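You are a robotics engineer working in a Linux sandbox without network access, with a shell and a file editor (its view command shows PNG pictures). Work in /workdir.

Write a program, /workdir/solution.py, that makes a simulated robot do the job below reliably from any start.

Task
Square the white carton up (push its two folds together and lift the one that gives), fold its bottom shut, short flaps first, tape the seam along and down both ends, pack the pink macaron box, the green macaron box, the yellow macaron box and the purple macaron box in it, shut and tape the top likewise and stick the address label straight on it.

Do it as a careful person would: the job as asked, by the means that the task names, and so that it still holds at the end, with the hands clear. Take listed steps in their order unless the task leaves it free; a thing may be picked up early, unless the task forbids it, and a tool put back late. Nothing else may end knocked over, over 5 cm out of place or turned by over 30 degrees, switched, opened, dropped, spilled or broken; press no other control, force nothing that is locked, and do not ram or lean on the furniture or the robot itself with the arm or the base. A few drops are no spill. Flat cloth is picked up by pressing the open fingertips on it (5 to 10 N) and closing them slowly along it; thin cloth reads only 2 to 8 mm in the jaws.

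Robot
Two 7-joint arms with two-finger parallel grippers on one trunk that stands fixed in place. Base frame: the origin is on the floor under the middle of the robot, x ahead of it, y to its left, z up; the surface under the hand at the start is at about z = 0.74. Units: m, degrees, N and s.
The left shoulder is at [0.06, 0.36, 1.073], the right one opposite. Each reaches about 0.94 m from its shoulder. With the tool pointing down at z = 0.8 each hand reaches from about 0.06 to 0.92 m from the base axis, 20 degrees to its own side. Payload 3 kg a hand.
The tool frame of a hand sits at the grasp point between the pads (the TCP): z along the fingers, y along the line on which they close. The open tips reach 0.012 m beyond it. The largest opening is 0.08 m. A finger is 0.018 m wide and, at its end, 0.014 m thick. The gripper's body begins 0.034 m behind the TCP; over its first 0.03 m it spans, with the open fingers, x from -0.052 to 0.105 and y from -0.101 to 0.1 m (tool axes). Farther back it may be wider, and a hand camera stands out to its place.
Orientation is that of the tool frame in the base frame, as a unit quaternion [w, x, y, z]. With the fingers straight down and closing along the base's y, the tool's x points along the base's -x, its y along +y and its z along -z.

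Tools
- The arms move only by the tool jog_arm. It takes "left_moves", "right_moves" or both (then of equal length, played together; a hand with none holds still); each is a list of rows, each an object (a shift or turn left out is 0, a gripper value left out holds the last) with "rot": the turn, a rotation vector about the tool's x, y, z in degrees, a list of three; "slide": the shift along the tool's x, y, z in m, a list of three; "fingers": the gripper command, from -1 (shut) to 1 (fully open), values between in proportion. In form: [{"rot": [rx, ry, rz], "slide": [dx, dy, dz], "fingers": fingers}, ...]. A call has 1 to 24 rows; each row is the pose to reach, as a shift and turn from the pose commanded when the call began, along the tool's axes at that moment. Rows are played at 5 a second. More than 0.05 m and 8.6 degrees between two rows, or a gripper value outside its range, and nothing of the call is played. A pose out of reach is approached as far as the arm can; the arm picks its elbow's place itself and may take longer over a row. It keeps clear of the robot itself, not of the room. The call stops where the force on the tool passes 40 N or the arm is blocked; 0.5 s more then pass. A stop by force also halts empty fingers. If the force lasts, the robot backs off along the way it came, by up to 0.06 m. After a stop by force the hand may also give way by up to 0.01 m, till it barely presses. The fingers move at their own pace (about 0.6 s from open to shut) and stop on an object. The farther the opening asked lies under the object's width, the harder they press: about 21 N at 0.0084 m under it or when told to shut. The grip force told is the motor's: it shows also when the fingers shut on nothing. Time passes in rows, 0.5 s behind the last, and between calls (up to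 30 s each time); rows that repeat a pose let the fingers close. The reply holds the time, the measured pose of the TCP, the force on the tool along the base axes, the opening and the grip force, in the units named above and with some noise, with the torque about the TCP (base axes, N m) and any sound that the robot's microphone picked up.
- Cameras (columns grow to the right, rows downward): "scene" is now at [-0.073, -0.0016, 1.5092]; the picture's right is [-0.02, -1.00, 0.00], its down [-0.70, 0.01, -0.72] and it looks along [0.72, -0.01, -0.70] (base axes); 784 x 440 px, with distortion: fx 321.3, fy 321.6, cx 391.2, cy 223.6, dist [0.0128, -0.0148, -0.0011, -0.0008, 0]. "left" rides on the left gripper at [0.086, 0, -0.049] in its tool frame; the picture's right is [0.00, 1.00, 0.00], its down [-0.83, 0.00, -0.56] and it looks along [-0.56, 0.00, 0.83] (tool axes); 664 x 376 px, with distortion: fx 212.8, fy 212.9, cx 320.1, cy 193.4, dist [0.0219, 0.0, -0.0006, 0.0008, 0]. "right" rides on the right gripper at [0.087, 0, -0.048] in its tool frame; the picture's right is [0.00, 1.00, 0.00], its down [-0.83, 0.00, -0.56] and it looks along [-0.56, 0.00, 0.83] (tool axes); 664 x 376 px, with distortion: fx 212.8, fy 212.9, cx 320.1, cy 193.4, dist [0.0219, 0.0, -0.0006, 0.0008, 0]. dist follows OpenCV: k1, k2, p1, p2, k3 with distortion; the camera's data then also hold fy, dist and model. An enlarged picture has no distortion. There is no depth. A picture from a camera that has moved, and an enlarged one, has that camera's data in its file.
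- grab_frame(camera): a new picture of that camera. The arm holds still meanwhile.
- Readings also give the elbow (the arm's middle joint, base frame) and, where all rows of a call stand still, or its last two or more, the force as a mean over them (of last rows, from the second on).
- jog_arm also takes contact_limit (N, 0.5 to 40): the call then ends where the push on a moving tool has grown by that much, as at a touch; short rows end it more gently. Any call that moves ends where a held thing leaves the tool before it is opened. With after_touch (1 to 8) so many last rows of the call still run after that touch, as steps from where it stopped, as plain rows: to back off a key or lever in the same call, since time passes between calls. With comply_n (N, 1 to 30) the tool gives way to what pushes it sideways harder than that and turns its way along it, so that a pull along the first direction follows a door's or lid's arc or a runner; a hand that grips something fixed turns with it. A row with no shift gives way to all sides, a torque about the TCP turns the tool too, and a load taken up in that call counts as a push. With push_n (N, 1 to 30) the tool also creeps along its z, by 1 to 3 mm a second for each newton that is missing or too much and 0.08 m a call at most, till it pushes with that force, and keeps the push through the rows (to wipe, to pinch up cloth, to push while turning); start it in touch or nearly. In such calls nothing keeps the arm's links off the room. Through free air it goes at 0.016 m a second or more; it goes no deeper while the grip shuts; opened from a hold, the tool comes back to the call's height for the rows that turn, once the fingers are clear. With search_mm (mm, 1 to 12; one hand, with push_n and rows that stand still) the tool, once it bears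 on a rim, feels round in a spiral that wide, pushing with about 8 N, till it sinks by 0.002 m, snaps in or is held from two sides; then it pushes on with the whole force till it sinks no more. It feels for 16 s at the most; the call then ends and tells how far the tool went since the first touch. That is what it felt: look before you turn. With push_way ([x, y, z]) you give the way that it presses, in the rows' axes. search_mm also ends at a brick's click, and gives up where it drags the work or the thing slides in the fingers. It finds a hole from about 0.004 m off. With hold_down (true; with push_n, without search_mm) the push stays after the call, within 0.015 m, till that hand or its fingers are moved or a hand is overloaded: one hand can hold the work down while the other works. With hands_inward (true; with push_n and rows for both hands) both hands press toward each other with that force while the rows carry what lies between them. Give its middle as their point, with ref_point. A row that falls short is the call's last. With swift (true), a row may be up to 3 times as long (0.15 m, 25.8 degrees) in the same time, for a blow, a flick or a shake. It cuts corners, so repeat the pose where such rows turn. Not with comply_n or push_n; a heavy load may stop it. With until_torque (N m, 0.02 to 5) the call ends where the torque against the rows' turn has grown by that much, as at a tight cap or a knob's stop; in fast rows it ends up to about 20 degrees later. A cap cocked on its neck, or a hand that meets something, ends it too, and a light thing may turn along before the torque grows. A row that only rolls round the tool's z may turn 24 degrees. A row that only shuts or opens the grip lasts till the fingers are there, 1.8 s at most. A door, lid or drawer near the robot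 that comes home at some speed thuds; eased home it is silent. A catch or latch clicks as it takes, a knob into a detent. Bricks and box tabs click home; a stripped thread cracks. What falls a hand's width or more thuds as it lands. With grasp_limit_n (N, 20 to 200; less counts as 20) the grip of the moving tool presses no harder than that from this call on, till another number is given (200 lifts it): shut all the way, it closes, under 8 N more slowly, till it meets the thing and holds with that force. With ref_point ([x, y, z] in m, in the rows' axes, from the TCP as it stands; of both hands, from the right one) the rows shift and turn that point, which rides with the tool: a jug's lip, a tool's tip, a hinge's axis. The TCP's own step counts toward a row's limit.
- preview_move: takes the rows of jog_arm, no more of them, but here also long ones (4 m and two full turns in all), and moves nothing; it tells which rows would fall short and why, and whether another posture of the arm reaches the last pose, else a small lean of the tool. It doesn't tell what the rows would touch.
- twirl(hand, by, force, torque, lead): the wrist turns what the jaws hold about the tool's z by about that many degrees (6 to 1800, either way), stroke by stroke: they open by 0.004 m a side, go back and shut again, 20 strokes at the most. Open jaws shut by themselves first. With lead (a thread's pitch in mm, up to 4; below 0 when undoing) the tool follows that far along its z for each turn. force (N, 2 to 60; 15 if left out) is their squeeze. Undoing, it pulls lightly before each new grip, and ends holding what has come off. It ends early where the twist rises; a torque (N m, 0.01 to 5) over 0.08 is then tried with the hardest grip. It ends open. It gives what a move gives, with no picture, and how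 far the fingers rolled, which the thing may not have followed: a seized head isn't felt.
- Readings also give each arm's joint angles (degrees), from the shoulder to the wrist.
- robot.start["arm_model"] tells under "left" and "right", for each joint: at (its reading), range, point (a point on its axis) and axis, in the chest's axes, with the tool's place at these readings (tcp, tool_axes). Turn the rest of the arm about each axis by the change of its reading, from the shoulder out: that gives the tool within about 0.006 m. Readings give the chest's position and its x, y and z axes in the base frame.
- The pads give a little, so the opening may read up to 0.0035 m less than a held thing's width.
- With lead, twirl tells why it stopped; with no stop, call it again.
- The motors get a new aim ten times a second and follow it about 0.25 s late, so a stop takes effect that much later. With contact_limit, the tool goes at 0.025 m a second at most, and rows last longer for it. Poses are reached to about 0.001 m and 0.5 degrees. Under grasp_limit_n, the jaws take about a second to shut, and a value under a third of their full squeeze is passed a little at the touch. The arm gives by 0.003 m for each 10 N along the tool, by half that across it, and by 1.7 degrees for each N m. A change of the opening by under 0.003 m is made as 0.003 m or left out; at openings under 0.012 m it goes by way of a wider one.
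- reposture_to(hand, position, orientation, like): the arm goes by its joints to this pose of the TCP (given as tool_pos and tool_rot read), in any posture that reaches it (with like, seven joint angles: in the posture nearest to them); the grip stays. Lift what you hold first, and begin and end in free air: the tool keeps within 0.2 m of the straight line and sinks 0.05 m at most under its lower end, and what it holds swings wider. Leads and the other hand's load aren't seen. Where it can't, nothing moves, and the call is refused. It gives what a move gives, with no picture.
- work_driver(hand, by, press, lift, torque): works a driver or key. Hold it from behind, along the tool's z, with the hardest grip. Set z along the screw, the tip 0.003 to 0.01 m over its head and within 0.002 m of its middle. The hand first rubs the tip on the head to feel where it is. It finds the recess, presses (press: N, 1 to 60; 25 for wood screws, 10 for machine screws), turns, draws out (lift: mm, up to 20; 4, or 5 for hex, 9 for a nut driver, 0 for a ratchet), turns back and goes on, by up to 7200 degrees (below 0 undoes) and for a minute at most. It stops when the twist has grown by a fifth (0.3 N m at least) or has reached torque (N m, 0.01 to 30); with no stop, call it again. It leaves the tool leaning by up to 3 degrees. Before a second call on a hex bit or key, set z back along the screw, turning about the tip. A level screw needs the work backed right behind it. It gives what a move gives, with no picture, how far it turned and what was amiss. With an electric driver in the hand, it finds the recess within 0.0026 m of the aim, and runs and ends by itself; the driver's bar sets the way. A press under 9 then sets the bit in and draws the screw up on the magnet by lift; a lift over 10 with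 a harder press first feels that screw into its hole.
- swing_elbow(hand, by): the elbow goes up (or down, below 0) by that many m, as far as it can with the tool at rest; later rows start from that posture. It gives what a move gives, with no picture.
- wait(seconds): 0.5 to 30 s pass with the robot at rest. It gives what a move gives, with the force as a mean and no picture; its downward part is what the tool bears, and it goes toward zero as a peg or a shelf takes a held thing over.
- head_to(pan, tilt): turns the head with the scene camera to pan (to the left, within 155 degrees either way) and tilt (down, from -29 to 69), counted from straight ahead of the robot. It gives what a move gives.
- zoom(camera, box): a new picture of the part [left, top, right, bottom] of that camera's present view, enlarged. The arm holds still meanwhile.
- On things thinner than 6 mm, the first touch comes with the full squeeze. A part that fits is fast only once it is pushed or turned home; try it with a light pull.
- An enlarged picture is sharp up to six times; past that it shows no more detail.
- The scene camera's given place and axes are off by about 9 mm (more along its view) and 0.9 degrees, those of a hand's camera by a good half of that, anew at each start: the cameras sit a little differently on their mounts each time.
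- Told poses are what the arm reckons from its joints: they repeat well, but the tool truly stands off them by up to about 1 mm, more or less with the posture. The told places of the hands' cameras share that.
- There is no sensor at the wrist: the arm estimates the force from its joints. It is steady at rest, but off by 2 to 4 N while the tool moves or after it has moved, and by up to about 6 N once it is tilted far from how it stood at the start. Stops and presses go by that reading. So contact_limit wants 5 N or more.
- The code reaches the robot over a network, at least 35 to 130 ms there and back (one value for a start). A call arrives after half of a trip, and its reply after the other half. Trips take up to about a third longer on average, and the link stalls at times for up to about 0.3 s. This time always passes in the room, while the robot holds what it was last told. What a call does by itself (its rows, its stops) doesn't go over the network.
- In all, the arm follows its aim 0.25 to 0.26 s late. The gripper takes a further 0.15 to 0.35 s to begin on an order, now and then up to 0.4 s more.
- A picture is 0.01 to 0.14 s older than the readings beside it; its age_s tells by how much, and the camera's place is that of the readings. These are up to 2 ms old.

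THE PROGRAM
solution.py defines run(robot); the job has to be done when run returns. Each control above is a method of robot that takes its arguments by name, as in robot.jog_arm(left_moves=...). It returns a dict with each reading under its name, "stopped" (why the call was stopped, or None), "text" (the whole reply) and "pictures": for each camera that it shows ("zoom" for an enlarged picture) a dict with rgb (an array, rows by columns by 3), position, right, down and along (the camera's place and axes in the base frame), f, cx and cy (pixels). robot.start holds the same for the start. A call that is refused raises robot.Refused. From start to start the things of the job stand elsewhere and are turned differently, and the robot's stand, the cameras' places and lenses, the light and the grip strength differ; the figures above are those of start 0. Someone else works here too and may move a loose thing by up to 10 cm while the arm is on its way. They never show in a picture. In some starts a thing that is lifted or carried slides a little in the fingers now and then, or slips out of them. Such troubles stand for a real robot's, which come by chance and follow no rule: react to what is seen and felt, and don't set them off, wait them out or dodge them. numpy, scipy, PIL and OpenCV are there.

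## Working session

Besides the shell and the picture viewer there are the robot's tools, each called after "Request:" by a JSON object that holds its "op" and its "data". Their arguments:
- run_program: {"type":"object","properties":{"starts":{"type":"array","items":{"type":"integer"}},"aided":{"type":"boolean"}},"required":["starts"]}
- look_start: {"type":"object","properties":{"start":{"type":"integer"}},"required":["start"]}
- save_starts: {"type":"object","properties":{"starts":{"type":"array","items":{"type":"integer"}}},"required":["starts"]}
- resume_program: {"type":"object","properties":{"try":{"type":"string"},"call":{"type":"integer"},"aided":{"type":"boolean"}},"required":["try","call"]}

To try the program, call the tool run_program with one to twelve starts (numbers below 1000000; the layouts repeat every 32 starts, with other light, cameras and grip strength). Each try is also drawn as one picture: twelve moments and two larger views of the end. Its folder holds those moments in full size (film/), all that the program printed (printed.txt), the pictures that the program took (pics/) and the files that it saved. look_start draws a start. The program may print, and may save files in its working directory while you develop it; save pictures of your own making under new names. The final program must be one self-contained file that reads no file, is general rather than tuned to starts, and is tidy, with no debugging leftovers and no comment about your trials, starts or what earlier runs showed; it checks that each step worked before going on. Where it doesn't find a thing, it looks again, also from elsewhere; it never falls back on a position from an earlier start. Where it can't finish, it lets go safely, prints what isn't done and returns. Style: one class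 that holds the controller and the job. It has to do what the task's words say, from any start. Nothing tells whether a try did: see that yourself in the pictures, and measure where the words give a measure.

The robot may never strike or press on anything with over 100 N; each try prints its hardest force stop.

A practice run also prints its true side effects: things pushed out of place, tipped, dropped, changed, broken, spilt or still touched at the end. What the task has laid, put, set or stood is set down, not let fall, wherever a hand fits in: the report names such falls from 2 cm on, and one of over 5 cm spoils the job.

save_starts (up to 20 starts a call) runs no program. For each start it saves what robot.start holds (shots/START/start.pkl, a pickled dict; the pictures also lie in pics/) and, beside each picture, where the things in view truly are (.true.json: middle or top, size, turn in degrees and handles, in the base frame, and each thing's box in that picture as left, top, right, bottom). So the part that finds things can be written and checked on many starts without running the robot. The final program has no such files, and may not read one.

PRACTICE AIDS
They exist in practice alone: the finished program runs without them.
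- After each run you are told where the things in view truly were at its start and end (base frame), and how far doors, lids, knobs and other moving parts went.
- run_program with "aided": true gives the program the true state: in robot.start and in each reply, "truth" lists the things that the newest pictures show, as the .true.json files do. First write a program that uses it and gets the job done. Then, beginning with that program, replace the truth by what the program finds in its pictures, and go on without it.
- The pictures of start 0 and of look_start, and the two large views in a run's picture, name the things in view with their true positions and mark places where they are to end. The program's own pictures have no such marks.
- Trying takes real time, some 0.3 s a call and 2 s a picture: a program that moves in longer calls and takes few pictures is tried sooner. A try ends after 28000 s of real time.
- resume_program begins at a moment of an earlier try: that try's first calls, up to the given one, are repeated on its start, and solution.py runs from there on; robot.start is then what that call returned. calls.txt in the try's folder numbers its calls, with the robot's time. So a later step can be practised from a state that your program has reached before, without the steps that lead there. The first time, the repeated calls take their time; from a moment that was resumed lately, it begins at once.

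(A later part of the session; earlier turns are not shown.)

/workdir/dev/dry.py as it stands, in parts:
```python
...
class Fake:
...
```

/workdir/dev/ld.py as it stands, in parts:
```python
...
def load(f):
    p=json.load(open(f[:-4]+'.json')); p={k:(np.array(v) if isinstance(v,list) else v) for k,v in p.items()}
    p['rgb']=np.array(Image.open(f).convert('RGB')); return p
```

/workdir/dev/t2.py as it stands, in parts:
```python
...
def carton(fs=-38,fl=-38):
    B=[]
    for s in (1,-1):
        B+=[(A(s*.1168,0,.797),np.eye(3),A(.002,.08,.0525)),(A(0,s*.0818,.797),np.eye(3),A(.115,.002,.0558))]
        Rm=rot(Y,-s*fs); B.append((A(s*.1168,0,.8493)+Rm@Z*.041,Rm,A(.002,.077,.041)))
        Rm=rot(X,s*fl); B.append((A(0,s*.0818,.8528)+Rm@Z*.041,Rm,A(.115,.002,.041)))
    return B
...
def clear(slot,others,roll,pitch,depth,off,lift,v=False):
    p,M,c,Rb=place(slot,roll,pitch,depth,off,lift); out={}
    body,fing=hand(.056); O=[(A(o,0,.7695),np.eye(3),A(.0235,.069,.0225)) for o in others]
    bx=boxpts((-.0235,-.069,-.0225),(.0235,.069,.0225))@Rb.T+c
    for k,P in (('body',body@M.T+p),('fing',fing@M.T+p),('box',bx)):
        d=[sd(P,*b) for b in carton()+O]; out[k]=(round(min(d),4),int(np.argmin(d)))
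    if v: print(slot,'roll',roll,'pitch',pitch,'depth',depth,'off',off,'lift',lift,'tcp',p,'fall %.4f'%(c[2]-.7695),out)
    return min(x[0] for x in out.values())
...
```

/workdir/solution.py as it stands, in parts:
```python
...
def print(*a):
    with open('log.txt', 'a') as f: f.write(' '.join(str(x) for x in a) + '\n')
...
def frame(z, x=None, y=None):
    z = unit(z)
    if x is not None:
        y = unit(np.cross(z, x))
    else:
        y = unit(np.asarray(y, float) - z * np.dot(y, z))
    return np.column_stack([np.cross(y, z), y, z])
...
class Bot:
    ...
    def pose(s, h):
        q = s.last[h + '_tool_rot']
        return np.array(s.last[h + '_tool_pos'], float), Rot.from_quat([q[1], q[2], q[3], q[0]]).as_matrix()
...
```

```bash
cd /workdir/dev; cat > head.py <<'E'
"""Squares a flat carton up, tapes its bottom, packs four macaron boxes, tapes its top and labels it."""
import re

import cv2
import numpy as np
from scipy.optimize import least_squares
from scipy.spatial.transform import Rotation

LEFT, RIGHT = HANDS = 'left', 'right'
SIDE = {LEFT: 1, RIGHT: -1}
X, Y, Z = np.eye(3)

TABLE = 0.74
TIP, FINGER = 0.012, 0.009  # a fingertip's reach beyond the TCP, and half of its width
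PARK_JOINTS = [5, -14, 0, 125, 8, 67, -87]

# The carton: panels from crease to crease, and where the flaps hinge when it stands.
LENGTH, WIDTH, HEIGHT, CARD, FLAP = 0.23, 0.16, 0.111, 0.0035, 0.0818
END_HINGE, SIDE_HINGE = (LENGTH + CARD) / 2, (WIDTH + CARD) / 2
RIM_BOTTOM_UP, RIM_UPRIGHT = TABLE + 0.1915, TABLE + 0.1128

BOX = np.array([0.138, 0.047, 0.045])
BOXES = 'pink', 'green', 'yellow', 'purple'

# The tape gun's own axes: to its nose, to its blade's side, and along the axle of its roll.
GUN_GRIP = np.array([-0.04, -0.0165, -0.001])
GUN_ROLLER, ROLLER_RADIUS = np.array([0.1415, -0.0505, 0.0]), 0.0127
GUN_LEVEL = TABLE + 0.029

LABEL_LENGTH, LABEL_WIDTH, LABEL_LEVEL = 0.114, 0.076, TABLE + 0.075


def vec(*parts):
    return np.array(parts, float)


def unit(v):
    return v / np.linalg.norm(v)


def sin(degrees):
    return np.sin(np.radians(degrees))


def cos(degrees):
    return np.cos(np.radians(degrees))


def heading(degrees):
    return vec(cos(degrees), sin(degrees), 0)


def azimuth(v):
    return np.degrees(np.arctan2(v[1], v[0]))


def wrap(degrees, period=360):
    return (degrees + period / 2) % period - period / 2


def turn(axis, degrees):
    return Rotation.from_rotvec(unit(axis) * np.radians(degrees)).as_matrix()


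def turn_between(first, second):
    """The rotation vector, in degrees and in the first frame's axes, that leads to the second frame."""
    return np.degrees(Rotation.from_matrix(first.T @ second).as_rotvec())


def tool_axes(fingers, camera):
    """Tool axes with the fingers pointing one way and the hand's camera towards another."""
    z = unit(fingers)
    y = unit(np.cross(z, camera))
    return np.column_stack([np.cross(y, z), y, z])


def leaning(outward, degrees):
    """Tool axes that point down, with the wrist leaning outward and the camera on that side."""
    return tool_axes(-Z * cos(degrees) - outward * sin(degrees), outward)


def rectangle_gap(points, centre, yaw, half):
    """How far the nearest of the points lies outside a rectangle on the table; negative inside."""
    local = np.abs((points - centre) @ turn(Z, yaw))[:, :2] - half
    return (np.linalg.norm(np.maximum(local, 0), axis=1) + np.minimum(local.max(axis=1), 0)).min()


def outline(centre, yaw, half):
    """Points all round a rectangle on the table."""
    steps = np.linspace(-1, 1, 15)
    ring = [(u, v, 0) for s in steps for u, v in ((s, -1), (s, 1), (-1, s), (1, s))]
    return centre + (np.array(ring) * [*half, 0]) @ turn(Z, yaw).T
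E
cat > ctl.py <<'E'


class Packer:
    """The controller of both arms and the packing job."""

    def __init__(self, robot):
        self.robot = robot
        self.readings = robot.start
        self.aim = {hand: self.measured(hand) for hand in HANDS}
        self.sounds = []
        self.things = {}  # name: (centre, yaw) as last seen
        self.table_edge = None
        self.centre, self.yaw, self.rim = None, None, RIM_BOTTOM_UP  # the standing carton
        self.gun_home = None  # set while the right hand holds the gun
        self.gun_in_tool = None
        self.set_up_cameras()

    # ------------------------------------------------------------------ controller

    def call(self, control, **arguments):
        reply = getattr(self.robot, control)(**arguments)
        if 'left_tool_pos' in reply:
            self.readings = reply
        self.sounds += re.findall(r'heard:(.*)', reply['text'])
        return reply

    def heard(self, sound):
        return any(sound in line for line in self.sounds)

    def measured(self, hand):
        w, x, y, z = self.readings[hand + '_tool_rot']
        return vec(*self.readings[hand + '_tool_pos']), Rotation.from_quat([x, y, z, w]).as_matrix()

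    def opening(self, hand):
        return self.readings[hand + '_opening']

    def force(self, hand):
        return vec(*self.readings[hand + '_contact_force'])

    @staticmethod
    def require(condition, trouble):
        if not condition:
            raise RuntimeError(trouble)

    def interpolate(self, ways, speed, spin):
        """Rows of (position, axes, opening) that take the hands through their waypoints in step."""
        rows = {hand: [] for hand in ways}
        last = {hand: self.aim[hand] for hand in ways}
        for index in range(max(map(len, ways.values()))):
            legs, count = {}, 1
            for hand, way in ways.items():
                position, axes, opening = (*way[min(index, len(way) - 1)], None)[:3]
                shift, twist = position - last[hand][0], turn_between(last[hand][1], axes)
                legs[hand] = (*last[hand], shift, np.radians(twist), opening)
                last[hand] = position, axes
                seconds = max(np.linalg.norm(shift) / speed, np.linalg.norm(twist) / spin)
                count = max(count, int(np.ceil(5 * seconds - 1e-6)))
            for hand, (position, axes, shift, twist, opening) in legs.items():
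                rows[hand] += [(position + shift * part, axes @ Rotation.from_rotvec(twist * part).as_matrix(), opening)
                               for part in np.arange(1, count + 1) / count]
        return rows

    def jog_row(self, hand, position, axes, opening):
        origin, base = self.aim[hand]
        row = {'slide': (base.T @ (position - origin)).tolist(), 'rot': turn_between(base, axes).tolist()}
        if opening is not None:
            row['fingers'] = float(np.clip(opening / 0.04 - 1, -1, 1))
        return row

    def move(self, left=(), right=(), speed=0.22, spin=41, hold=0.0, may_stop=False, **options):
        """Moves through waypoints (position, axes[, opening]); tells whether the last one was reached."""
        ways = {hand: way for hand, way in zip(HANDS, (left, right)) if len(way)}
        rows = {hand: way + way[-1:] * round(5 * hold) for hand, way in self.interpolate(ways, speed, spin).items()}
        for first in range(0, max(map(len, rows.values())), 24):
            part = {hand: way[first:first + 24] for hand, way in rows.items()}
            moves = {hand + '_moves': [self.jog_row(hand, *row) for row in way] for hand, way in part.items()}
            trouble = self.call('jog_arm', **moves, **options)['stopped']
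            for hand, way in part.items():
                position, axes = self.measured(hand)
                self.aim[hand] = way[-1][:2]
                if np.linalg.norm(position - way[-1][0]) > 0.02 or np.linalg.norm(turn_between(axes, way[-1][1])) > 8:
                    trouble = trouble or f'the {hand} hand fell short of its goal'
            if trouble:
                self.aim = {hand: self.measured(hand) for hand in HANDS}
                self.require(may_stop, trouble)
                return False
        return True

    def move_one(self, hand, *way, **options):
        return self.move(**{hand: way}, **options)

    def move_both(self, pairs, **options):
        return self.move([pair[0] for pair in pairs], [pair[1] for pair in pairs], **options)

    def shifted(self, hand, shift, opening=None):
        position, axes = self.aim[hand]
        return position + shift, axes, opening

    def set_fingers(self, hand, opening, **options):
        return self.move_one(hand, self.shifted(hand, 0, opening), **options)

    @staticmethod
    def park_pose(hand):
        return vec(0.54, 0.28 * SIDE[hand], TABLE + 0.39), leaning(Y * SIDE[hand], 10), 0.08

    def park(self, *hands):
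        """Takes hands up and aside, where they hide nothing, look at the table's middle and sit well."""
        hands = hands or HANDS
        ways = {}
        for hand in hands:
            position, axes = self.aim[hand]
            ways[hand] = [self.shifted(hand, Z * max(0, self.rim + 0.13 - position[2]))]
            if np.linalg.norm(turn_between(axes, self.park_pose(hand)[1])) < 115:
                ways[hand].append(self.park_pose(hand))
        self.move(**ways, may_stop=True)
        for hand in hands:
            position, axes, _ = self.park_pose(hand)
            cramped = np.abs(vec(*self.readings[hand + '_joint angles']) - PARK_JOINTS).max() > 25
            if cramped or np.linalg.norm(self.aim[hand][0] - position) > 0.005:
                x, y, z, w = Rotation.from_matrix(axes).as_quat().tolist()
                self.call('reposture_to', hand=hand, position=position.tolist(), orientation=[w, x, y, z], like=PARK_JOINTS)
                self.aim[hand] = self.measured(hand)
E
cat > job.py <<'E'

    # ------------------------------------------------------------------ squaring the carton up

    @property
    def along(self):
        return heading(self.yaw)

    @property
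    def across(self):
        return heading(self.yaw + 90)

    def on_carton(self, along=0.0, across=0.0, level=0.0):
        return self.centre + self.along * along + self.across * across + Z * level

    def clutter(self):
        """Outline points of all that lies round the carton."""
        rings = [outline(*self.things[name], BOX[:2] / 2) for name in BOXES]
        centre, yaw = self.things['gun']
        for middle, half in ((vec(0.036, 0.0075, 0), (0.05, 0.055)), (vec(-0.08, -0.0165, 0), (0.075, 0.012)),
                             (vec(0.11, -0.03, 0), (0.045, 0.033))):
            rings.append(outline(centre + turn(Z, yaw) @ middle, yaw, half))
        centre, yaw = self.things['label']
        rings.append(outline(centre + heading(yaw) * 0.026, yaw, (0.06, 0.06)))
        return np.vstack(rings)

    def plan_slide(self):
        """Poses (centre, yaw) that take the flat carton to a place with room for a hand at each fold."""
        start, start_yaw = self.things['flat']
        clutter, half = self.clutter(), (HEIGHT / 2 + FLAP, (LENGTH + WIDTH) / 2)
        best = None
        for y in np.arange(-0.06, 0.13, 0.01):
            for yaw in (-12, -6, 0, 6, 12):
                goal = vec(max(self.table_edge + 0.06, 0.46), y, 0)
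                room = min(rectangle_gap(clutter, goal, yaw, (0.045, half[1])), 0.045)
                for early_turn, early_shift in ((0.5, 0.5), (1, 0.5), (0, 0.5), (0.5, 0), (0.5, 1), (1, 1), (0, 0)):
                    middle = vec((start[0] + goal[0]) / 2, start[1] + (y - start[1]) * early_shift, 0)
                    way = np.array([[*start, start_yaw], [*middle, start_yaw + (yaw - start_yaw) * early_turn], [*goal, yaw]])
                    poses = [a + (b - a) * part for a, b in zip(way, way[1:]) for part in (0.25, 0.5, 0.75, 1)]
                    gap = min(0.02, *(rectangle_gap(clutter, pose[:3], pose[3], half) for pose in poses))
                    merit = gap + room - 0.05 * abs(y - 0.03) - 0.0003 * abs(yaw)
                    if best is None or merit > best[0] + 1e-6:
                        best = merit, [(pose[:3], pose[3]) for pose in poses]
        return best[1]

    def slide_flat_carton(self):
        """Draws the flat carton into the clear under the fingertips of both hands."""
        def fingertips(centre, yaw, lift):
            return [(centre + heading(yaw + 90) * SIDE[hand] * 0.108 + Z * (TABLE + level + lift),
                     leaning(heading(yaw + 90) * SIDE[hand], 0), 0.025) for hand, level in zip(HANDS, (0.020, 0.0225))]

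        for attempt in range(4):
            way = self.plan_slide()
            centre, yaw = self.things['flat']
            if np.linalg.norm(way[-1][0] - centre) < 0.015 and abs(way[-1][1] - yaw) < 8:
                return
            self.move_both([fingertips(centre, yaw, 0.2), fingertips(centre, yaw, 0.08)])
            if self.has_moved('flat'):
                self.park()
                self.survey()
                continue
            press = -0.0005 * attempt
            self.move_both([fingertips(centre, yaw, 0.015)], speed=0.1)
            self.move_both([fingertips(centre, yaw, press)], speed=0.04)
            self.move_both([fingertips(*pose, press) for pose in way], speed=0.08, spin=20)
            self.move_both([fingertips(*way[-1], 0.06)])
            self.park()
            self.things['flat'] = way[-1]
            self.survey()
            if np.linalg.norm(way[-1][0] - self.things['flat'][0]) < 0.015:
                return
        self.require(False, 'the flat carton would not slide into the clear')

    @staticmethod
    def at_folds(left_fold, right_fold, leans=(0, 0), pitch=0):
        """Poses that lay the sides of the parted fingers against the carton's two folds."""
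        diagonal = unit((left_fold - right_fold) * [1, 1, 0])
        poses = []
        for hand, fold, lean in zip(HANDS, (left_fold, right_fold), leans):
            axes = turn(diagonal, pitch) @ leaning(diagonal * SIDE[hand], lean)
            poses.append((fold - axes @ vec(-FINGER, 0, 0.007), axes, 0.025))
        return poses

    def holding_folds(self, middle, diagonal, corner, pitch):
        """Poses that hold the carton by its folds with its walls opened to the given corner angle."""
        span = np.sqrt(LENGTH ** 2 + WIDTH ** 2 + 2 * LENGTH * WIDTH * cos(corner)) + 0.004
        steepest = np.degrees(np.arctan2(LENGTH * sin(corner), WIDTH + LENGTH * cos(corner)))
        lean = np.interp(corner, [60, 90], [12, 25])
        return self.at_folds(middle + diagonal * span / 2, middle - diagonal * span / 2, (max(lean, steepest - 42), lean), pitch)

    def open_and_stand(self):
        """Pushes the folds together, lifts the left one, bends the creases and stands the carton bottom up."""
        centre, yaw = self.things['flat']
        diagonal, half = heading(yaw + 90), (LENGTH + WIDTH) / 2
        middle = centre - heading(yaw) * 0.022 + Z * (TABLE + 0.007)

        def beside(gap, lift=0.0):
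            return self.at_folds(middle + diagonal * (half + gap) + Z * lift, middle - diagonal * (half + gap) + Z * lift)

        self.move_both([beside(0.012, 0.2), beside(0.012, 0.08)])
        if self.has_moved('flat'):
            return False
        self.move_both([beside(0.012, 0.02)], speed=0.1)
        self.move_both([beside(0.012)], speed=0.05)
        pivot = middle - diagonal * (half - 0.009) - Z * 0.002
        self.move_both([self.at_folds(middle + diagonal * (half - 0.009), pivot)], speed=0.02)
        self.move_both([self.at_folds(pivot + (diagonal * cos(angle) + Z * sin(angle)) * (2 * half - 0.018), pivot)
                        for angle in (1, 2, 3, 4, 6, 8, 10, 13, 16)], speed=0.04)
        raised = middle * [1, 1, 0] + Z * (TABLE + 0.22)
        self.move_both([self.holding_folds(raised, diagonal, corner, 0) for corner in (45, 60, 75, 90)], speed=0.08)
        place = vec(max(self.table_edge + 0.10, 0.50), self.work_place()[1], raised[2])
        self.move_both([self.holding_folds(raised + (place - raised) * part, heading(yaw * (1 - part) + 90), 90, 90 * part)
                        for part in np.arange(1, 7) / 6], speed=0.08, spin=25)
        self.move_both([self.holding_folds(place, Y, corner, 90) for corner in (100, 110, 118, 124)], speed=0.04, hold=4)
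        standing = place * [1, 1, 0] + Z * (TABLE + 0.16)
        self.move_both([self.holding_folds(place, Y, 114, 90), self.holding_folds(place, Y, 105, 90),
                        self.holding_folds(standing, Y, 105, 90)], speed=0.05)
        self.move_both([self.holding_folds(standing, Y, corner, 90) for corner in (90, 75, 55)], speed=0.05)
        self.move_both([self.holding_folds(standing + Z * 0.16, Y, 45, 90), self.holding_folds(standing + Z * 0.24, Y, 20, 20)])
        self.centre, self.yaw = place * [1, 1, 0], 56
        return True

    def work_place(self):
        return vec(max(self.table_edge + 0.11, 0.52), 0.03, 0)

    def square_up(self):
        self.park()
        self.survey()
        self.calibrate()
        for _ in range(3):
            self.slide_flat_carton()
            stood = self.open_and_stand()
            self.park()
            if stood and self.find_carton(0, 0):
                return
            self.survey()
        self.require(False, 'the carton did not open and stand')

    # ------------------------------------------------------------------ flaps

    def at_flap(self, hand, kind, angle, inward, lean, reach=0.06, lift=0.0):
        """A pose with both fingertips on a flap, to push it inward or outward.

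        The angle is 0 for an upright flap and 90 for a shut one. The left hand works the left long flap
        and the far short one; there its camera is turned away from what stands behind the carton.
        """
        outward = (self.across if kind == 'long' else self.along) * SIDE[hand]
        hinge = self.centre + (outward * SIDE_HINGE + Z * self.rim if kind == 'long'
                               else outward * END_HINGE + Z * (self.rim - CARD))
        side = 1 if inward else -1
        to_edge, normal = Z * cos(angle) - outward * sin(angle), side * (outward * cos(angle) + Z * sin(angle))
        axes = leaning(outward, lean)
        if side * (angle + lean) >= 0:
            position = hinge + to_edge * reach + normal * (0.002 + FINGER * abs(axes[:, 0] @ normal)) - axes[:, 2] * TIP
        else:
            position = hinge + to_edge * FLAP + normal * 0.002 - axes @ vec(-side * FINGER, 0, TIP - FLAP + reach)
        if kind == 'short' and hand == LEFT:
            axes = axes @ turn(Z, 180)
        return position + Z * lift, axes, 0.07

    def at_flaps(self, *arguments, **options):
        return [self.at_flap(hand, *arguments, **options) for hand in HANDS]

    def circling(self, *bearings):
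        """Waypoints over the flaps, from the short ones (bearing 0) round to the long ones (90)."""
        pairs = []
        for bearing in bearings:
            offset, height = heading(self.yaw + bearing) * 0.17, Z * (self.rim + 0.125)
            pairs.append([(self.centre + offset + height, leaning(heading(self.yaw + 180 - bearing), 0), 0.07),
                          (self.centre - offset + height, leaning(-heading(self.yaw + bearing), 0), 0.07)])
        return pairs

    def reach_inside(self, kind):
        self.move_both([self.at_flaps(kind, 11, False, 14, lift=0.06)])
        self.move_both([self.at_flaps(kind, 11, False, 14), self.at_flaps(kind, -20, False, 12)], speed=0.1)

    def spread(self, kind, angle, seconds=0):
        """Bends a pair of flaps outward from within, so that they stay out of the way."""
        self.move_both([self.at_flaps(kind, step, False, 5) for step in np.linspace(-35, angle, 5)], speed=0.09, hold=seconds)
        back = [self.at_flaps(kind, step, False, 5) for step in np.linspace(angle + 15, -35, 3)]
        self.move_both(back + [self.at_flaps(kind, -35, False, 5, lift=0.07)], speed=0.14)

    def bring_to_work_place(self):
        """Carries the carton, from within its long flaps, to where both hands and the gun reach it well."""
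        self.move_both(self.circling(*np.linspace(90 - self.yaw, 90, 4)[1:]))
        self.reach_inside('long')
        start, start_yaw, way = self.centre, self.yaw, []
        for part in np.arange(1, 7) / 6:
            self.centre, self.yaw = start + (self.work_place() - start) * part, start_yaw + (8 - start_yaw) * part
            way.append(self.at_flaps('long', -20, False, 12))
        self.move_both(way, speed=0.1, spin=25)

    def crease_short_flaps(self, start):
        """Folds both short flaps well past shut, since they spring back."""
        self.move_both(self.circling(90, 60, 30) + [self.at_flaps('short', start, True, 5, lift=0.07)])
        self.move_both([self.at_flaps('short', start, True, 5)], speed=0.15)
        self.move_both([self.at_flaps('short', angle, True, max(5, min(angle / 4.5, 20)), 0.055)
                        for angle in np.linspace(start, 120, 15)[1:]], speed=0.08, hold=1)
        self.move_both([self.at_flaps('short', 90, True, 20, 0.055, lift) for lift in (0, 0.1)], speed=0.14)
        self.move_both(self.circling(10, 35, 60, 90))

    def shut_long_flap(self, hand):
        def pushing(angle):
            return self.at_flap(hand, 'long', angle, True, 10 + 0.28 * max(angle, 0), np.interp(angle, [0, 50, 90], [0.075, 0.048, 0.042]))

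        self.move_one(hand, *map(pushing, (-30, -15, 0)), speed=0.1)
        self.move_one(hand, *map(pushing, np.arange(7.5, 91, 7.5)), speed=0.07)
        self.move_one(hand, self.shifted(hand, -Z * 0.0025))

    def shut_long_flaps(self):
        """The left hand keeps both short flaps down while the first long flap comes over them."""
        self.move_both([self.at_flaps('long', -70, True, 10, lift=0.08)])
        self.move_both([self.at_flaps('long', -70, True, 10)], speed=0.15)
        self.move_both([self.at_flaps('long', angle, True, 10) for angle in (-55, -45, -30, -15, 4)], speed=0.1, hold=1.6)
        self.move_both([self.at_flaps('long', angle, True, 10) for angle in (-15, -30, -40)], speed=0.12)
        outside = [self.at_flap(LEFT, 'long', -40, True, 10, lift=lift) for lift in (0.07, 0)]
        over, above, down = [(self.on_carton(0, 0.05, self.rim + level), leaning(self.across, 0), 0.08)
                             for level in (0.117, 0.057, 0.0045)]
        self.move_one(LEFT, outside[0], over, above)
        self.move_one(LEFT, down, speed=0.05)
        self.shut_long_flap(RIGHT)
        self.move_one(LEFT, over, *outside)
        self.shut_long_flap(LEFT)
        self.call('wait', seconds=6)
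        self.move_both([self.at_flaps('long', 70, True, 30, 0.045), self.at_flaps('long', 45, True, 25, 0.05),
                        self.at_flaps('long', 45, True, 20, 0.05, lift=0.05)], speed=0.12)
        self.park()
        self.require(self.find_carton(89, 52), 'the long flaps do not lie over the short ones')

    def fold_bottom(self):
        self.bring_to_work_place()
        self.spread('long', -80)
        self.crease_short_flaps(-20)
        self.shut_long_flaps()

    def fold_top(self):
        self.crease_short_flaps(-75)
        self.shut_long_flaps()

    # ------------------------------------------------------------------ tape

    def take_gun(self):
        for _ in range(4):
            centre, yaw = self.things['gun']
            grip, axes = centre + turn(Z, yaw) @ GUN_GRIP + Z * GUN_LEVEL, leaning(-heading(yaw), 0)
            self.move_one(RIGHT, (grip + Z * 0.3, axes, 0.06), (grip + Z * 0.11, axes))
            if self.has_moved('gun'):
                continue
            centre, yaw = self.things['gun']
            grip, axes = centre + turn(Z, yaw) @ GUN_GRIP + Z * GUN_LEVEL, leaning(-heading(yaw), 0)
            self.move_one(RIGHT, (grip + Z * 0.045, axes))
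            if self.move_one(RIGHT, (grip, axes), speed=0.06, may_stop=True):
                self.set_fingers(RIGHT, 0, grasp_limit_n=200)
                if abs(self.opening(RIGHT) - 0.022) < 0.005:
                    self.gun_home = centre, yaw
                    self.gun_in_tool = axes.T @ (centre + Z * GUN_LEVEL - grip), axes.T @ turn(Z, yaw)
                    self.move_one(RIGHT, (grip + Z * 0.03, axes), speed=0.08)
                    return
            self.set_fingers(RIGHT, 0.06)
            self.move_one(RIGHT, self.shifted(RIGHT, Z * 0.1))
        self.require(False, 'the tape gun could not be gripped')

    def holding_gun(self, centre, gun_axes):
        offset, axes_in_tool = self.gun_in_tool
        axes = gun_axes @ axes_in_tool.T
        return centre - axes @ offset, axes

    def roller_at(self, along, height, tilt, across=0.0):
        """The right hand's pose with the gun's roller at a place over the seam; at tilt 0 its nose points down."""
        gun_axes = turn(self.across, tilt) @ np.column_stack([-Z, self.along, -self.across])
        return self.holding_gun(self.on_carton(along, across, self.rim + CARD / 2 + height) - gun_axes @ GUN_ROLLER, gun_axes)

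    def return_gun(self):
        centre, yaw = self.gun_home
        high, low, down = [self.holding_gun(centre + Z * (GUN_LEVEL + lift), turn(Z, yaw)) for lift in (0.25, 0.02, -0.001)]
        self.move_one(RIGHT, high, low)
        self.move_one(RIGHT, down, speed=0.04, may_stop=True)
        self.set_fingers(RIGHT, 0.06, hold=0.4)
        self.gun_home = None
        self.move_one(RIGHT, self.shifted(RIGHT, Z * 0.1))

    def hold_seam(self):
        """The left hand presses both long flaps shut, a finger on each, near the end where the tape will finish."""
        axes, top = turn(self.across, -20) @ leaning(-self.along, 0), self.rim + CARD / 2
        self.move_one(LEFT, (self.on_carton(-0.09, 0.1, top + 0.16), leaning(self.across - self.along, 0), 0.05),
                      (self.on_carton(-0.08, 0, top + 0.12), axes), (self.on_carton(-0.075, 0, top + 0.067), axes))
        self.move_one(LEFT, (self.on_carton(-0.075, 0, top + 0.011), axes), speed=0.05)

    def hold_beside_seam(self):
        axes, top = leaning(self.across, 40), self.rim + CARD / 2
        self.move_one(LEFT, self.shifted(LEFT, Z * 0.05),
                      (self.on_carton(-0.1, 0.15, top + 0.12), leaning(self.across - self.along, 0), 0.07),
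                      (self.on_carton(0, 0.16, top + 0.09), axes), (self.on_carton(0, 0.06, top + 0.03), axes))
        self.move_one(LEFT, (self.on_carton(0, 0.06, top + 0.012), axes), speed=0.03)

    def roll_tape(self, *way, speed=0.035):
        """Runs the roller along (along, height, tilt) places; tells whether tape was heard to come off the roll."""
        self.sounds = []
        self.move_one(RIGHT, *(self.roller_at(*place) for place in way), speed=speed, spin=20)
        return self.heard('rip')

    def tape_seam(self):
        """Lays one strip up the far end, along the seam and down the near end, and cuts it there."""
        end, tail, radius = END_HINGE + CARD / 2, 0.062, ROLLER_RADIUS
        self.hold_seam()
        self.require(self.find_carton(90, 90, [RIGHT]), 'the flaps are not held shut')
        self.take_gun()
        self.move_one(RIGHT, self.shifted(RIGHT, Z * 0.22), self.roller_at(end + 0.03, 0.07, 10, -0.15),
                      self.roller_at(end + 0.03, 0.05, 10))
        self.check_gun()
        self.move_one(RIGHT, self.roller_at(end + 0.03, -tail, 10), speed=0.1)
        for bite in (0.005, 0.008, 0.011):
            self.roll_tape((end + radius - bite, -tail, 10), speed=0.02)
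            if self.roll_tape((end + radius - bite, -0.02, 10)):
                break
        else:
            self.require(False, 'the tape did not take on the far end')
        low = radius - 0.003
        corner = [(end + (radius - 0.004) * cos(angle), low * sin(angle), 10 - angle / 9) for angle in (0, 20, 45, 70, 90)]
        self.require(self.roll_tape(*corner, (0.03, low, 0)), 'no tape ran along the seam')
        self.hold_beside_seam()
        self.require(self.roll_tape((-0.09, low + 0.0005, -12), (0.003 - end, low + 0.0015, -18), speed=0.04), 'no tape ran along the seam')
        self.roll_tape(*[(-end - (radius + 0.001) * sin(angle), (radius + 0.001) * cos(angle) - 0.002, -18 - 0.41 * angle)
                         for angle in (22, 45, 67, 90)])
        for bite in (0.007, 0.01, 0.013):
            wall = bite - end - radius
            self.roll_tape((wall, -0.012, -55), speed=0.02)
            if self.roll_tape((wall, -tail, -55)):
                break
        else:
            self.require(False, 'the tape did not take on the near end')
        self.cut_tape(wall, -tail)
        self.move_one(RIGHT, self.roller_at(-end - 0.04, -tail, -40), self.roller_at(-end - 0.05, 0.04, -20), speed=0.1)
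        self.move_one(RIGHT, self.roller_at(-0.05, 0.08, 0, -0.1))
        self.return_gun()
        self.move_one(LEFT, self.shifted(LEFT, Z * 0.06 + self.across * 0.06))
        self.park()
        self.require(self.find_carton(90, 90) and self.seam_is_taped(), 'the tape does not hold the seam')

    def cut_tape(self, wall, height):
        """Rocks the gun forward on its roller till the blade has gone through the tape."""
        for tilt in (-47, -43, -40, -37, -34):
            self.roll_tape((wall - max(0, tilt + 48) * 0.0004, height, tilt))
            if self.heard('snap'):
                return
        self.require(False, 'the tape was not cut')

    # ------------------------------------------------------------------ packing

    def turn_upright(self):
        """Squeezes the long walls between both hands and rolls the carton over on to its taped bottom."""
        def squeezing(level, roll, lean, gap=-0.004):
            poses = []
            for hand in HANDS:
                outward, camera = self.across * SIDE[hand], turn(self.across, roll) @ -Z
                axes = tool_axes(-outward * cos(lean) - camera * sin(lean), camera)
                reach = SIDE_HINGE + CARD / 2 + gap + FINGER * abs(sin(lean))
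                poses.append((self.centre + Z * level + outward * reach - axes[:, 2] * TIP, axes, 0.08))
            return poses

        start, carried, finish = RIM_BOTTOM_UP - 0.0865, TABLE + 0.21, TABLE + 0.0875
        self.move_both([squeezing(TABLE + 0.33, 0, -60, 0.1), squeezing(TABLE + 0.26, 0, -38, 0.03), squeezing(start, 0, -38, 0.015)])
        self.move_both([squeezing(start, 0, -38)], speed=0.04)
        self.move_both([squeezing(carried, 0, -20)] + [squeezing(carried, roll, lean) for roll, lean in ((45, -5), (90, 0), (135, 5), (180, 20))]
                       + [squeezing(finish + 0.015, 180, 25)], speed=0.1)
        self.move_both([squeezing(finish - 0.001, 180, 25)], speed=0.03)
        self.rim = RIM_UPRIGHT
        self.move_both([squeezing(finish, 180, 25, 0.02), squeezing(TABLE + 0.26, 180, 25, 0.05), squeezing(TABLE + 0.3, 90, 0, 0.1)])
        self.park()
        self.require(self.find_carton(0, 0), 'the carton does not stand on its bottom')

    def spread_top(self):
        self.bring_to_work_place()
        self.spread('long', -88, 3)
        self.move_both(self.circling(90, 60, 30, 10))
        self.reach_inside('short')
        self.spread('short', -100, 4)
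        self.move_both(self.circling(10, 35, 60, 90))
        self.park()

    def holding_box(self, centre, box_axes, opening=None):
        """The pose that grips a box near its top; the hand leans so that its camera rides high."""
        axes = box_axes @ leaning(X, -14)
        return centre + box_axes @ vec(-0.008, 0, BOX[2] / 2 - 0.002), axes, opening

    def over_box(self, hand, name, lift):
        centre, yaw = self.things[name]
        yaw = 90 * SIDE[hand] + wrap(yaw - 90, 180)
        box_axes = turn(Z, yaw)
        feeder = self.things['label'][0] + heading(self.things['label'][1]) * 0.026
        if rectangle_gap(outline(feeder, self.things['label'][1], (0.06, 0.06)), centre, yaw, (0.06, 0.1)) < 0.01:
            box_axes = box_axes @ turn(X, 7 * np.sign((feeder - centre) @ box_axes[:, 1]))
        return self.holding_box(centre + Z * (TABLE + BOX[2] / 2 + lift), box_axes, 0.066)

    def take_box(self, name):
        """Picks a box up with the hand on its side, and tells which hand that is."""
        for _ in range(5):
            hand = LEFT if self.things[name][0][1] > self.centre[1] else RIGHT
            self.move_one(hand, self.over_box(hand, name, 0.22), self.over_box(hand, name, 0.1))
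            if not self.has_moved(name, hand):
                self.move_one(hand, self.over_box(hand, name, 0.03))
                if self.move_one(hand, self.over_box(hand, name, 0), contact_limit=10, may_stop=True):
                    self.set_fingers(hand, 0, grasp_limit_n=25)
                    if abs(self.opening(hand) - BOX[1]) < 0.006:
                        return hand
                self.set_fingers(hand, 0.066)
            self.park(hand)
            self.find_thing(name)
        self.require(False, f'the {name} box could not be gripped')

    def pack_box(self, name, slot, roll):
        """Sets a box across the carton. The hand rolls so that its body dips inside and clears the end wall."""
        hand = self.take_box(name)
        outward = self.along * np.sign(slot)
        box_axes = turn(np.cross(outward, Z), roll) @ turn(Z, self.yaw + 90 * SIDE[hand])
        low_edge = self.on_carton(slot, 0, TABLE + 2 * CARD + 0.004) - outward * BOX[1] / 2
        centre = low_edge + turn(np.cross(outward, Z), roll) @ (outward * BOX[1] + Z * BOX[2]) / 2
        over, above, down = [self.holding_box(centre + Z * lift, box_axes) for lift in (0.21, 0.035, 0)]
        self.move_one(hand, self.shifted(hand, Z * 0.03), speed=0.1)
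        self.move_one(hand, self.shifted(hand, Z * (over[0][2] - self.aim[hand][0][2])), over)
        self.move_one(hand, above, speed=0.12)
        self.move_one(hand, down, contact_limit=8, may_stop=True)
        self.set_fingers(hand, BOX[1] + 0.009, hold=0.4)
        self.move_one(hand, self.shifted(hand, -0.025 * down[1][:, 2]), speed=0.05)
        self.park(hand)

    def pack(self):
        self.spread_top()
        for name, (slot, roll) in zip(BOXES, ((0.087, 25), (-0.087, 25), (0.037, 19), (-0.037, 15))):
            self.require(self.find_carton(-58, -48), 'the open carton is not to be seen')
            self.find_thing(name)
            self.pack_box(name, slot, roll)
        self.require(self.find_carton(-58, -48), 'the open carton is not to be seen')

    # ------------------------------------------------------------------ label

    @staticmethod
    def pinching(hinge, forward, slope, opening=None):
        """The left hand's pose with a corner of the pads on the label's near third, which slopes up from its hinge."""
        to_hinge, left = forward * cos(slope) - Z * sin(slope), np.cross(Z, forward)
        axes = tool_axes(to_hinge * cos(50) - left * sin(50), left * cos(50) + to_hinge * sin(50))
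        return hinge - to_hinge * 0.037, axes, opening

    def take_label(self):
        """Pinches the end of the label that stands out over the feeder and peels it off."""
        for _ in range(4):
            centre, yaw = self.things['label']
            forward = heading(yaw)
            hinge = centre - forward * LABEL_LENGTH / 6 + Z * (LABEL_LEVEL - 0.001)
            self.move_one(LEFT, self.pinching(hinge - forward * 0.06 + Z * 0.15, forward, 45, 0.05))
            if self.has_moved('label'):
                continue
            self.move_one(LEFT, self.pinching(hinge - forward * 0.04, forward, 32), speed=0.12)
            self.move_one(LEFT, self.pinching(hinge, forward, 32), speed=0.05)
            self.set_fingers(LEFT, 0, hold=0.6, grasp_limit_n=200)
            self.move_one(LEFT, self.pinching(hinge - forward * 0.07 + Z * 0.1, forward, 40), speed=0.04)
            self.move_one(LEFT, self.shifted(LEFT, Z * 0.06))
            if self.holds_label():
                return
        self.require(False, 'the label did not come off the feeder')

    def pressing(self, along, across, lift):
        """The right hand's pose with its shut fingertips on the carton's top."""
        axes = leaning(-self.across, 35)
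        return self.on_carton(along, across, self.rim + CARD / 2 + FINGER * sin(35) + lift) - axes[:, 2] * TIP, axes, 0.0

    def stick_label(self):
        """Lays the label far end first on the left half of the top, and presses it down from there."""
        self.find_thing('label')
        self.take_label()
        third, top, lane = LABEL_LENGTH / 3, self.rim + CARD / 2, LABEL_WIDTH / 2 - 0.003
        far_end = self.on_carton(LABEL_LENGTH / 2, lane, top)

        def laying(rise, slope, lift=0.0):
            return self.pinching(far_end + 2 * third * (Z * sin(rise) - self.along * cos(rise)) + Z * lift, self.along, slope)

        self.move_one(LEFT, laying(50, 40, 0.03))
        self.move_one(LEFT, laying(50, 40, -0.001), speed=0.04)
        self.move_one(LEFT, laying(35, 45), laying(20, 55), laying(10, 62), laying(3, 66), speed=0.04, spin=15)
        self.move_one(RIGHT, self.pressing(third, -0.08, 0.1), self.pressing(third, lane - 0.015, 0.015))
        self.move_one(RIGHT, self.pressing(third, lane - 0.015, -0.003), speed=0.03)
        self.set_fingers(LEFT, 0.02, hold=0.4)
        self.move_one(LEFT, self.shifted(LEFT, Z * 0.015 - self.along * 0.045), speed=0.025)
        self.move_one(LEFT, self.shifted(LEFT, Z * 0.1 + self.across * 0.1))
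        self.park(LEFT)
        for along in (0, -third):
            self.move_one(RIGHT, self.shifted(RIGHT, Z * 0.025), self.pressing(along, lane, 0.022), speed=0.1)
            self.move_one(RIGHT, self.pressing(along, lane, -0.003), speed=0.04, hold=0.4)
        self.move_one(RIGHT, self.shifted(RIGHT, Z * 0.03), speed=0.05)
        self.park()
        self.require(self.find_carton(90, 90) and self.label_is_straight(), 'the label does not lie straight on the carton')

    # ------------------------------------------------------------------ the whole job

    def let_go(self):
        """Leaves off safely: the gun goes back to its place and the hands go clear."""
        try:
            if self.gun_home is not None:
                self.move_one(RIGHT, self.shifted(RIGHT, Z * 0.1), speed=0.05, may_stop=True)
                self.return_gun()
            self.park()
        except (RuntimeError, self.robot.Refused) as trouble:
            print('The hands could not go clear:', trouble)

    def steps(self):
        return [('square the carton up', self.square_up), ('fold its bottom shut', self.fold_bottom),
                ('tape the bottom', self.tape_seam), ('turn the carton upright', self.turn_upright),
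                ('pack the boxes', self.pack), ('fold the top shut', self.fold_top),
                ('tape the top', self.tape_seam), ('stick the label on', self.stick_label)]

    def run(self):
        steps = self.steps()
        for index, (_, step) in enumerate(steps):
            try:
                step()
            except (RuntimeError, self.robot.Refused) as trouble:
                self.let_go()
                print(f'Stopped because {trouble}. Not done:', '; '.join(name for name, _ in steps[index:]))
                return
        print('The carton is packed, taped and labelled.')


def run(robot):
    Packer(robot).run()
E
cat > see0.py <<'E'

    # ------------------------------------------------------------------ cameras

    def set_up_cameras(self):
        """Notes how each camera sits: on its hand's tool frame, or in the base frame."""
        self.mounts = {}
        for camera, view in self.robot.start['pictures'].items():
            origin, base = self.carrier(camera)
            axes = np.column_stack([view['right'], view['down'], view['along']])
            self.mounts[camera] = dict(place=base.T @ (view['position'] - origin), axes=base.T @ axes, f=view['f'],
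                                       middle=vec(view['cx'], view['cy']), size=vec(*view['rgb'].shape[1::-1]))

    def carrier(self, camera):
        return self.measured(camera) if camera in HANDS else (np.zeros(3), np.eye(3))

    def picture(self, camera, points=None):
        """An undistorted picture, enlarged on the given points."""
        mount, (origin, base) = self.mounts[camera], self.carrier(camera)
        low, high = np.zeros(2), mount['size']
        if points is not None:
            local = ((points - origin) @ base - mount['place']) @ mount['axes']
            pixels = mount['f'] * local[:, :2] / np.maximum(local[:, 2:], 0.01) + mount['middle']
            low = np.clip(pixels.min(axis=0), 0, mount['size'] - 60)
            high = np.clip(pixels.max(axis=0), low + 60, mount['size'])
        view = self.call('zoom', camera=camera, box=[int(edge) for edge in (*low, *high)])['pictures']['zoom']
        return dict(view, camera=camera, carrier=self.carrier(camera))
E
cat > dbg.py <<'E'


# ======================================================================= development only
import inspect, os, pickle, time, traceback
np.set_printoptions(precision=4, suppress=True, linewidth=200)
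T0 = time.time()
EDGES = [.468, .420, .376, .492, .5, .46, .416, .424, .44, .376, .436, .424, .364, .472, .384, .428]
NAMES = dict({b: b + ' macaron box' for b in BOXES}, gun='red tape gun', label='address label')
def log(*a):
    with open('log.txt', 'a') as f: f.write(' '.join(str(x) for x in a) + '\n')
def start_no(): return int(re.search(r'_start(\d+)', os.getcwd()).group(1))
def block(c, half, z0, z1):
    return np.array([c + vec(i * half[0], j * half[1], z) for i in (-1, 1) for j in (-1, 1) for z in (z0, z1)])
class Logged(Packer):
    def __init__(s, robot):
        s.n = 0; s.truth = {}; s.fresh = {}; s.np = 0; s.stage = ''
        s.note(robot.start)
        if RESUME:
            robot.start.setdefault('pictures', {})
            s.set_up_cameras = lambda: None
        super().__init__(robot)
        if RESUME:
            s.__dict__.update(pickle.loads(RESUME[start_no()]))
            log('resumed at', s.stage, s.n)
    def note(s, rep):
        if rep.get('truth'): s.fresh = {t['name']: t for t in rep['truth']}; s.truth.update(s.fresh)
    def where(s):
        st = [f'{f.function}:{f.lineno}' for f in inspect.stack(0)[2:9] if f.function not in ('move', 'move_one', 'move_both', 'call', 'set_fingers', 'run', 'go', 'picture', '<listcomp>')]
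        return '<'.join(st[:2])
    def call(s, control, **k):
        s.n += 1
        rep = super().call(control, **k); s.note(rep)
        if control not in ('zoom', 'grab_frame'):
            hands = [h for h in HANDS if h + '_moves' in k or k.get('hand') == h] or HANDS
            out = ['#%d t%.0f %s %s' % (s.n, s.readings['time'], s.where(), '' if control == 'jog_arm' else control)]
            for h in HANDS:
                F = s.force(h)
                if h in hands: out.append('%s%s F%s o%.0f' % (h[0].upper(), np.round(s.measured(h)[0] * 1000).astype(int), np.round(F).astype(int), s.opening(h) * 1000))
                elif np.linalg.norm(F) > 6: out.append('%s F%s' % (h[0], np.round(F).astype(int)))
            if s.gun_home is not None: out.append('T%s' % np.round(s.readings['right_torque'], 1)); out.append(s.gun_truth())
            out += re.findall(r'heard:.*', rep['text'])
            if rep['stopped']: out.append('STOP ' + rep['stopped'][:110])
            log(re.sub(r'\[ +', '[', re.sub(' +', ' ', ' '.join(out))), '|', s.ct())
        return rep
    def gun_truth(s):
        t = s.fresh.get('red tape gun')
        if not t: return ''
        p, M = s.measured(RIGHT)
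        return 'gun%s' % np.round((M.T @ (vec(*t['centre']) - p) - s.gun_in_tool[0]) * 1000).astype(int)
    def ct(s):
        out = []
        for n, t in s.fresh.items():
            if n == 'white carton inside': out.append('in%s y%.0f' % (np.round(vec(*t.get('top', t.get('centre'))) * 1000).astype(int), t['yaw']))
            elif n.startswith('white carton ') and abs(t['now']) > 2.5: out.append(''.join(w[0] for w in n.split()[2:]) + '%.0f' % t['now'])
        return ' '.join(sorted(out))
    def picture(s, camera, points=None):
        v = super().picture(camera, points); s.np += 1
        os.makedirs('views', exist_ok=True)
        d = dict(v, rgb=cv2.imencode('.png', v['rgb'])[1], truth=dict(s.truth), fresh=dict(s.fresh), where=s.where(), stage=s.stage, n=s.n, tag=getattr(s, 'tag', ''),
                 hands={h: (*s.measured(h), s.opening(h)) for h in HANDS}, guess=(s.centre, s.yaw, s.rim), mounts=s.mounts, things=dict(s.things))
        pickle.dump(d, open('views/%03d_%s.pkl' % (s.n, camera), 'wb'))
        return v
    KEEP = 'n truth things table_edge centre yaw rim gun_home gun_in_tool mounts stage side'.split()
    def save(s, name):
        s.stage = name
        pickle.dump({k: getattr(s, k) for k in s.KEEP if hasattr(s, k)}, open('state_%s.pkl' % name, 'wb'))
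        log('=== stage', name, 'after call', s.n, 't=%.0f wall=%.0f' % (s.readings['time'], time.time() - T0))
    def steps(s):
        def wrapped(i, f):
            def go():
                s.save(str(i))
                try: f()
                except Exception: log(traceback.format_exc()[-700:]); raise
                if i == LAST: s.save(str(i + 1))
            return go
        first = int(s.stage) if s.stage else 0
        return [(n, wrapped(i, f)) for i, (n, f) in enumerate(super().steps())][first:LAST + 1]
    def true_thing(s, name):
        T = s.truth
        if name == 'flat':
            i = T['white carton inside']; a = heading(i['yaw'])
            if 'white carton' in s.fresh: c = vec(*T['white carton']['centre']) + a * .08
            else: c = vec(*i['top']) + np.cross(Z, a) * .05 + a * .08
            return c * [1, 1, 0], wrap(i['yaw'] + 90, 180)
        t = T[NAMES[name]]
        return vec(*t['centre']) * [1, 1, 0], wrap(t['yaw'] + 90, 180) if name == 'label' else t['yaw']
    def true_carton(s):
        T = s.fresh; i = T['white carton inside']; a = heading(i['yaw']); p = vec(*i['top']) * [1, 1, 0]
        th = [T[k]['now'] if 'back' not in k else 180 - T[k]['now'] for k in ('white carton left wall', 'white carton right wall', 'white carton back wall') if k in T]
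        th = th[0] if th else 90
        m = np.cross(Z, a) * (1 if s.rim == RIM_BOTTOM_UP else -1)
        if 'white carton' in T: m = np.cross(Z, a) * np.sign(np.cross(Z, a) @ (p - T['white carton']['centre']))
        return p + .08 * (a * cos(th) + m * (sin(th) - 1)), wrap(i['yaw'] - 20, 180) + 20, th
class Aided(Logged):
    def survey(s):
        s.tag = 'survey'; s.table_edge = EDGES[start_no() % 32] + .02
        if not s.things:
            s.call('head_to', pan=0, tilt=47)
            v = s.call('grab_frame', camera='scene')['pictures']['scene']
            s.mounts['scene'].update(place=v['position'], axes=np.column_stack([v['right'], v['down'], v['along']]))
            s.picture('scene', block(vec(.7, 0, 0), (.35, .7), .74, .8))
        s.picture('scene', block(vec(.65, .3, 0), (.27, .38), .74, .8)); s.picture('scene', block(vec(.65, -.3, 0), (.27, .38), .74, .8))
        s.things = {n: s.true_thing(n) for n in [*NAMES, 'flat']}
        s.tag = 'flat'
        for c in ('scene', *HANDS): s.picture(c, block(s.things['flat'][0], (.2, .25), .74, .75))
        s.things['flat'] = s.true_thing('flat'); log('things', s.things)
    def calibrate(s):
        s.tag = 'calib'; c = s.things['flat'][0]
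        for bearing, r in ((160, .15), (40, .2)):
            s.move_both([[(c + vec(.11 * cos(bearing) - .03, SIDE[h] * r, TABLE + .33), leaning(heading(SIDE[h] * bearing), 0), .08) for h in HANDS]])
            for h in HANDS: s.picture(h, block(c, (.2, .25), .74, .75))
        s.park()
    def has_moved(s, name, hand=None):
        s.tag = 'hover ' + name; old = s.things[name]
        for h in {'flat': HANDS, 'gun': [RIGHT], 'label': [RIGHT, 'scene']}.get(name, [hand]): s.picture(h, block(old[0], (.2, .2), .74, .8))
        s.things[name] = new = s.true_thing(name)
        moved = np.linalg.norm(new[0] - old[0]) > .012 or abs(wrap(new[1] - old[1], 180)) > 8
        if moved: log('MOVED', name, old, new)
        return moved
    def find_thing(s, name):
        s.tag = 'find ' + name
        s.picture('scene', block(s.things[name][0], (.18, .18), .74, .8)); s.things[name] = s.true_thing(name)
    def find_carton(s, short, long, cameras=('scene', *HANDS)):
        s.tag = 'carton %d %d' % (short, long)
        for c in cameras: s.picture(c, block(s.centre, (.21, .19), .74, s.rim + .08))
        c, yaw, th = s.true_carton(); log('  carton moved by', np.round((c - s.centre) * 1000), 'yaw', round(yaw - s.yaw), 'skew', th)
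        s.centre, s.yaw = c, yaw
        log('  ', ' '.join('%s%s y%.0f t%.0f' % (n, s.fresh[NAMES[n]]['centre'], s.fresh[NAMES[n]]['yaw'], s.fresh[NAMES[n]]['tilt']) for n in NAMES if NAMES[n] in s.fresh and np.linalg.norm(vec(*s.fresh[NAMES[n]]['centre'])[:2] - c[:2]) < .15))
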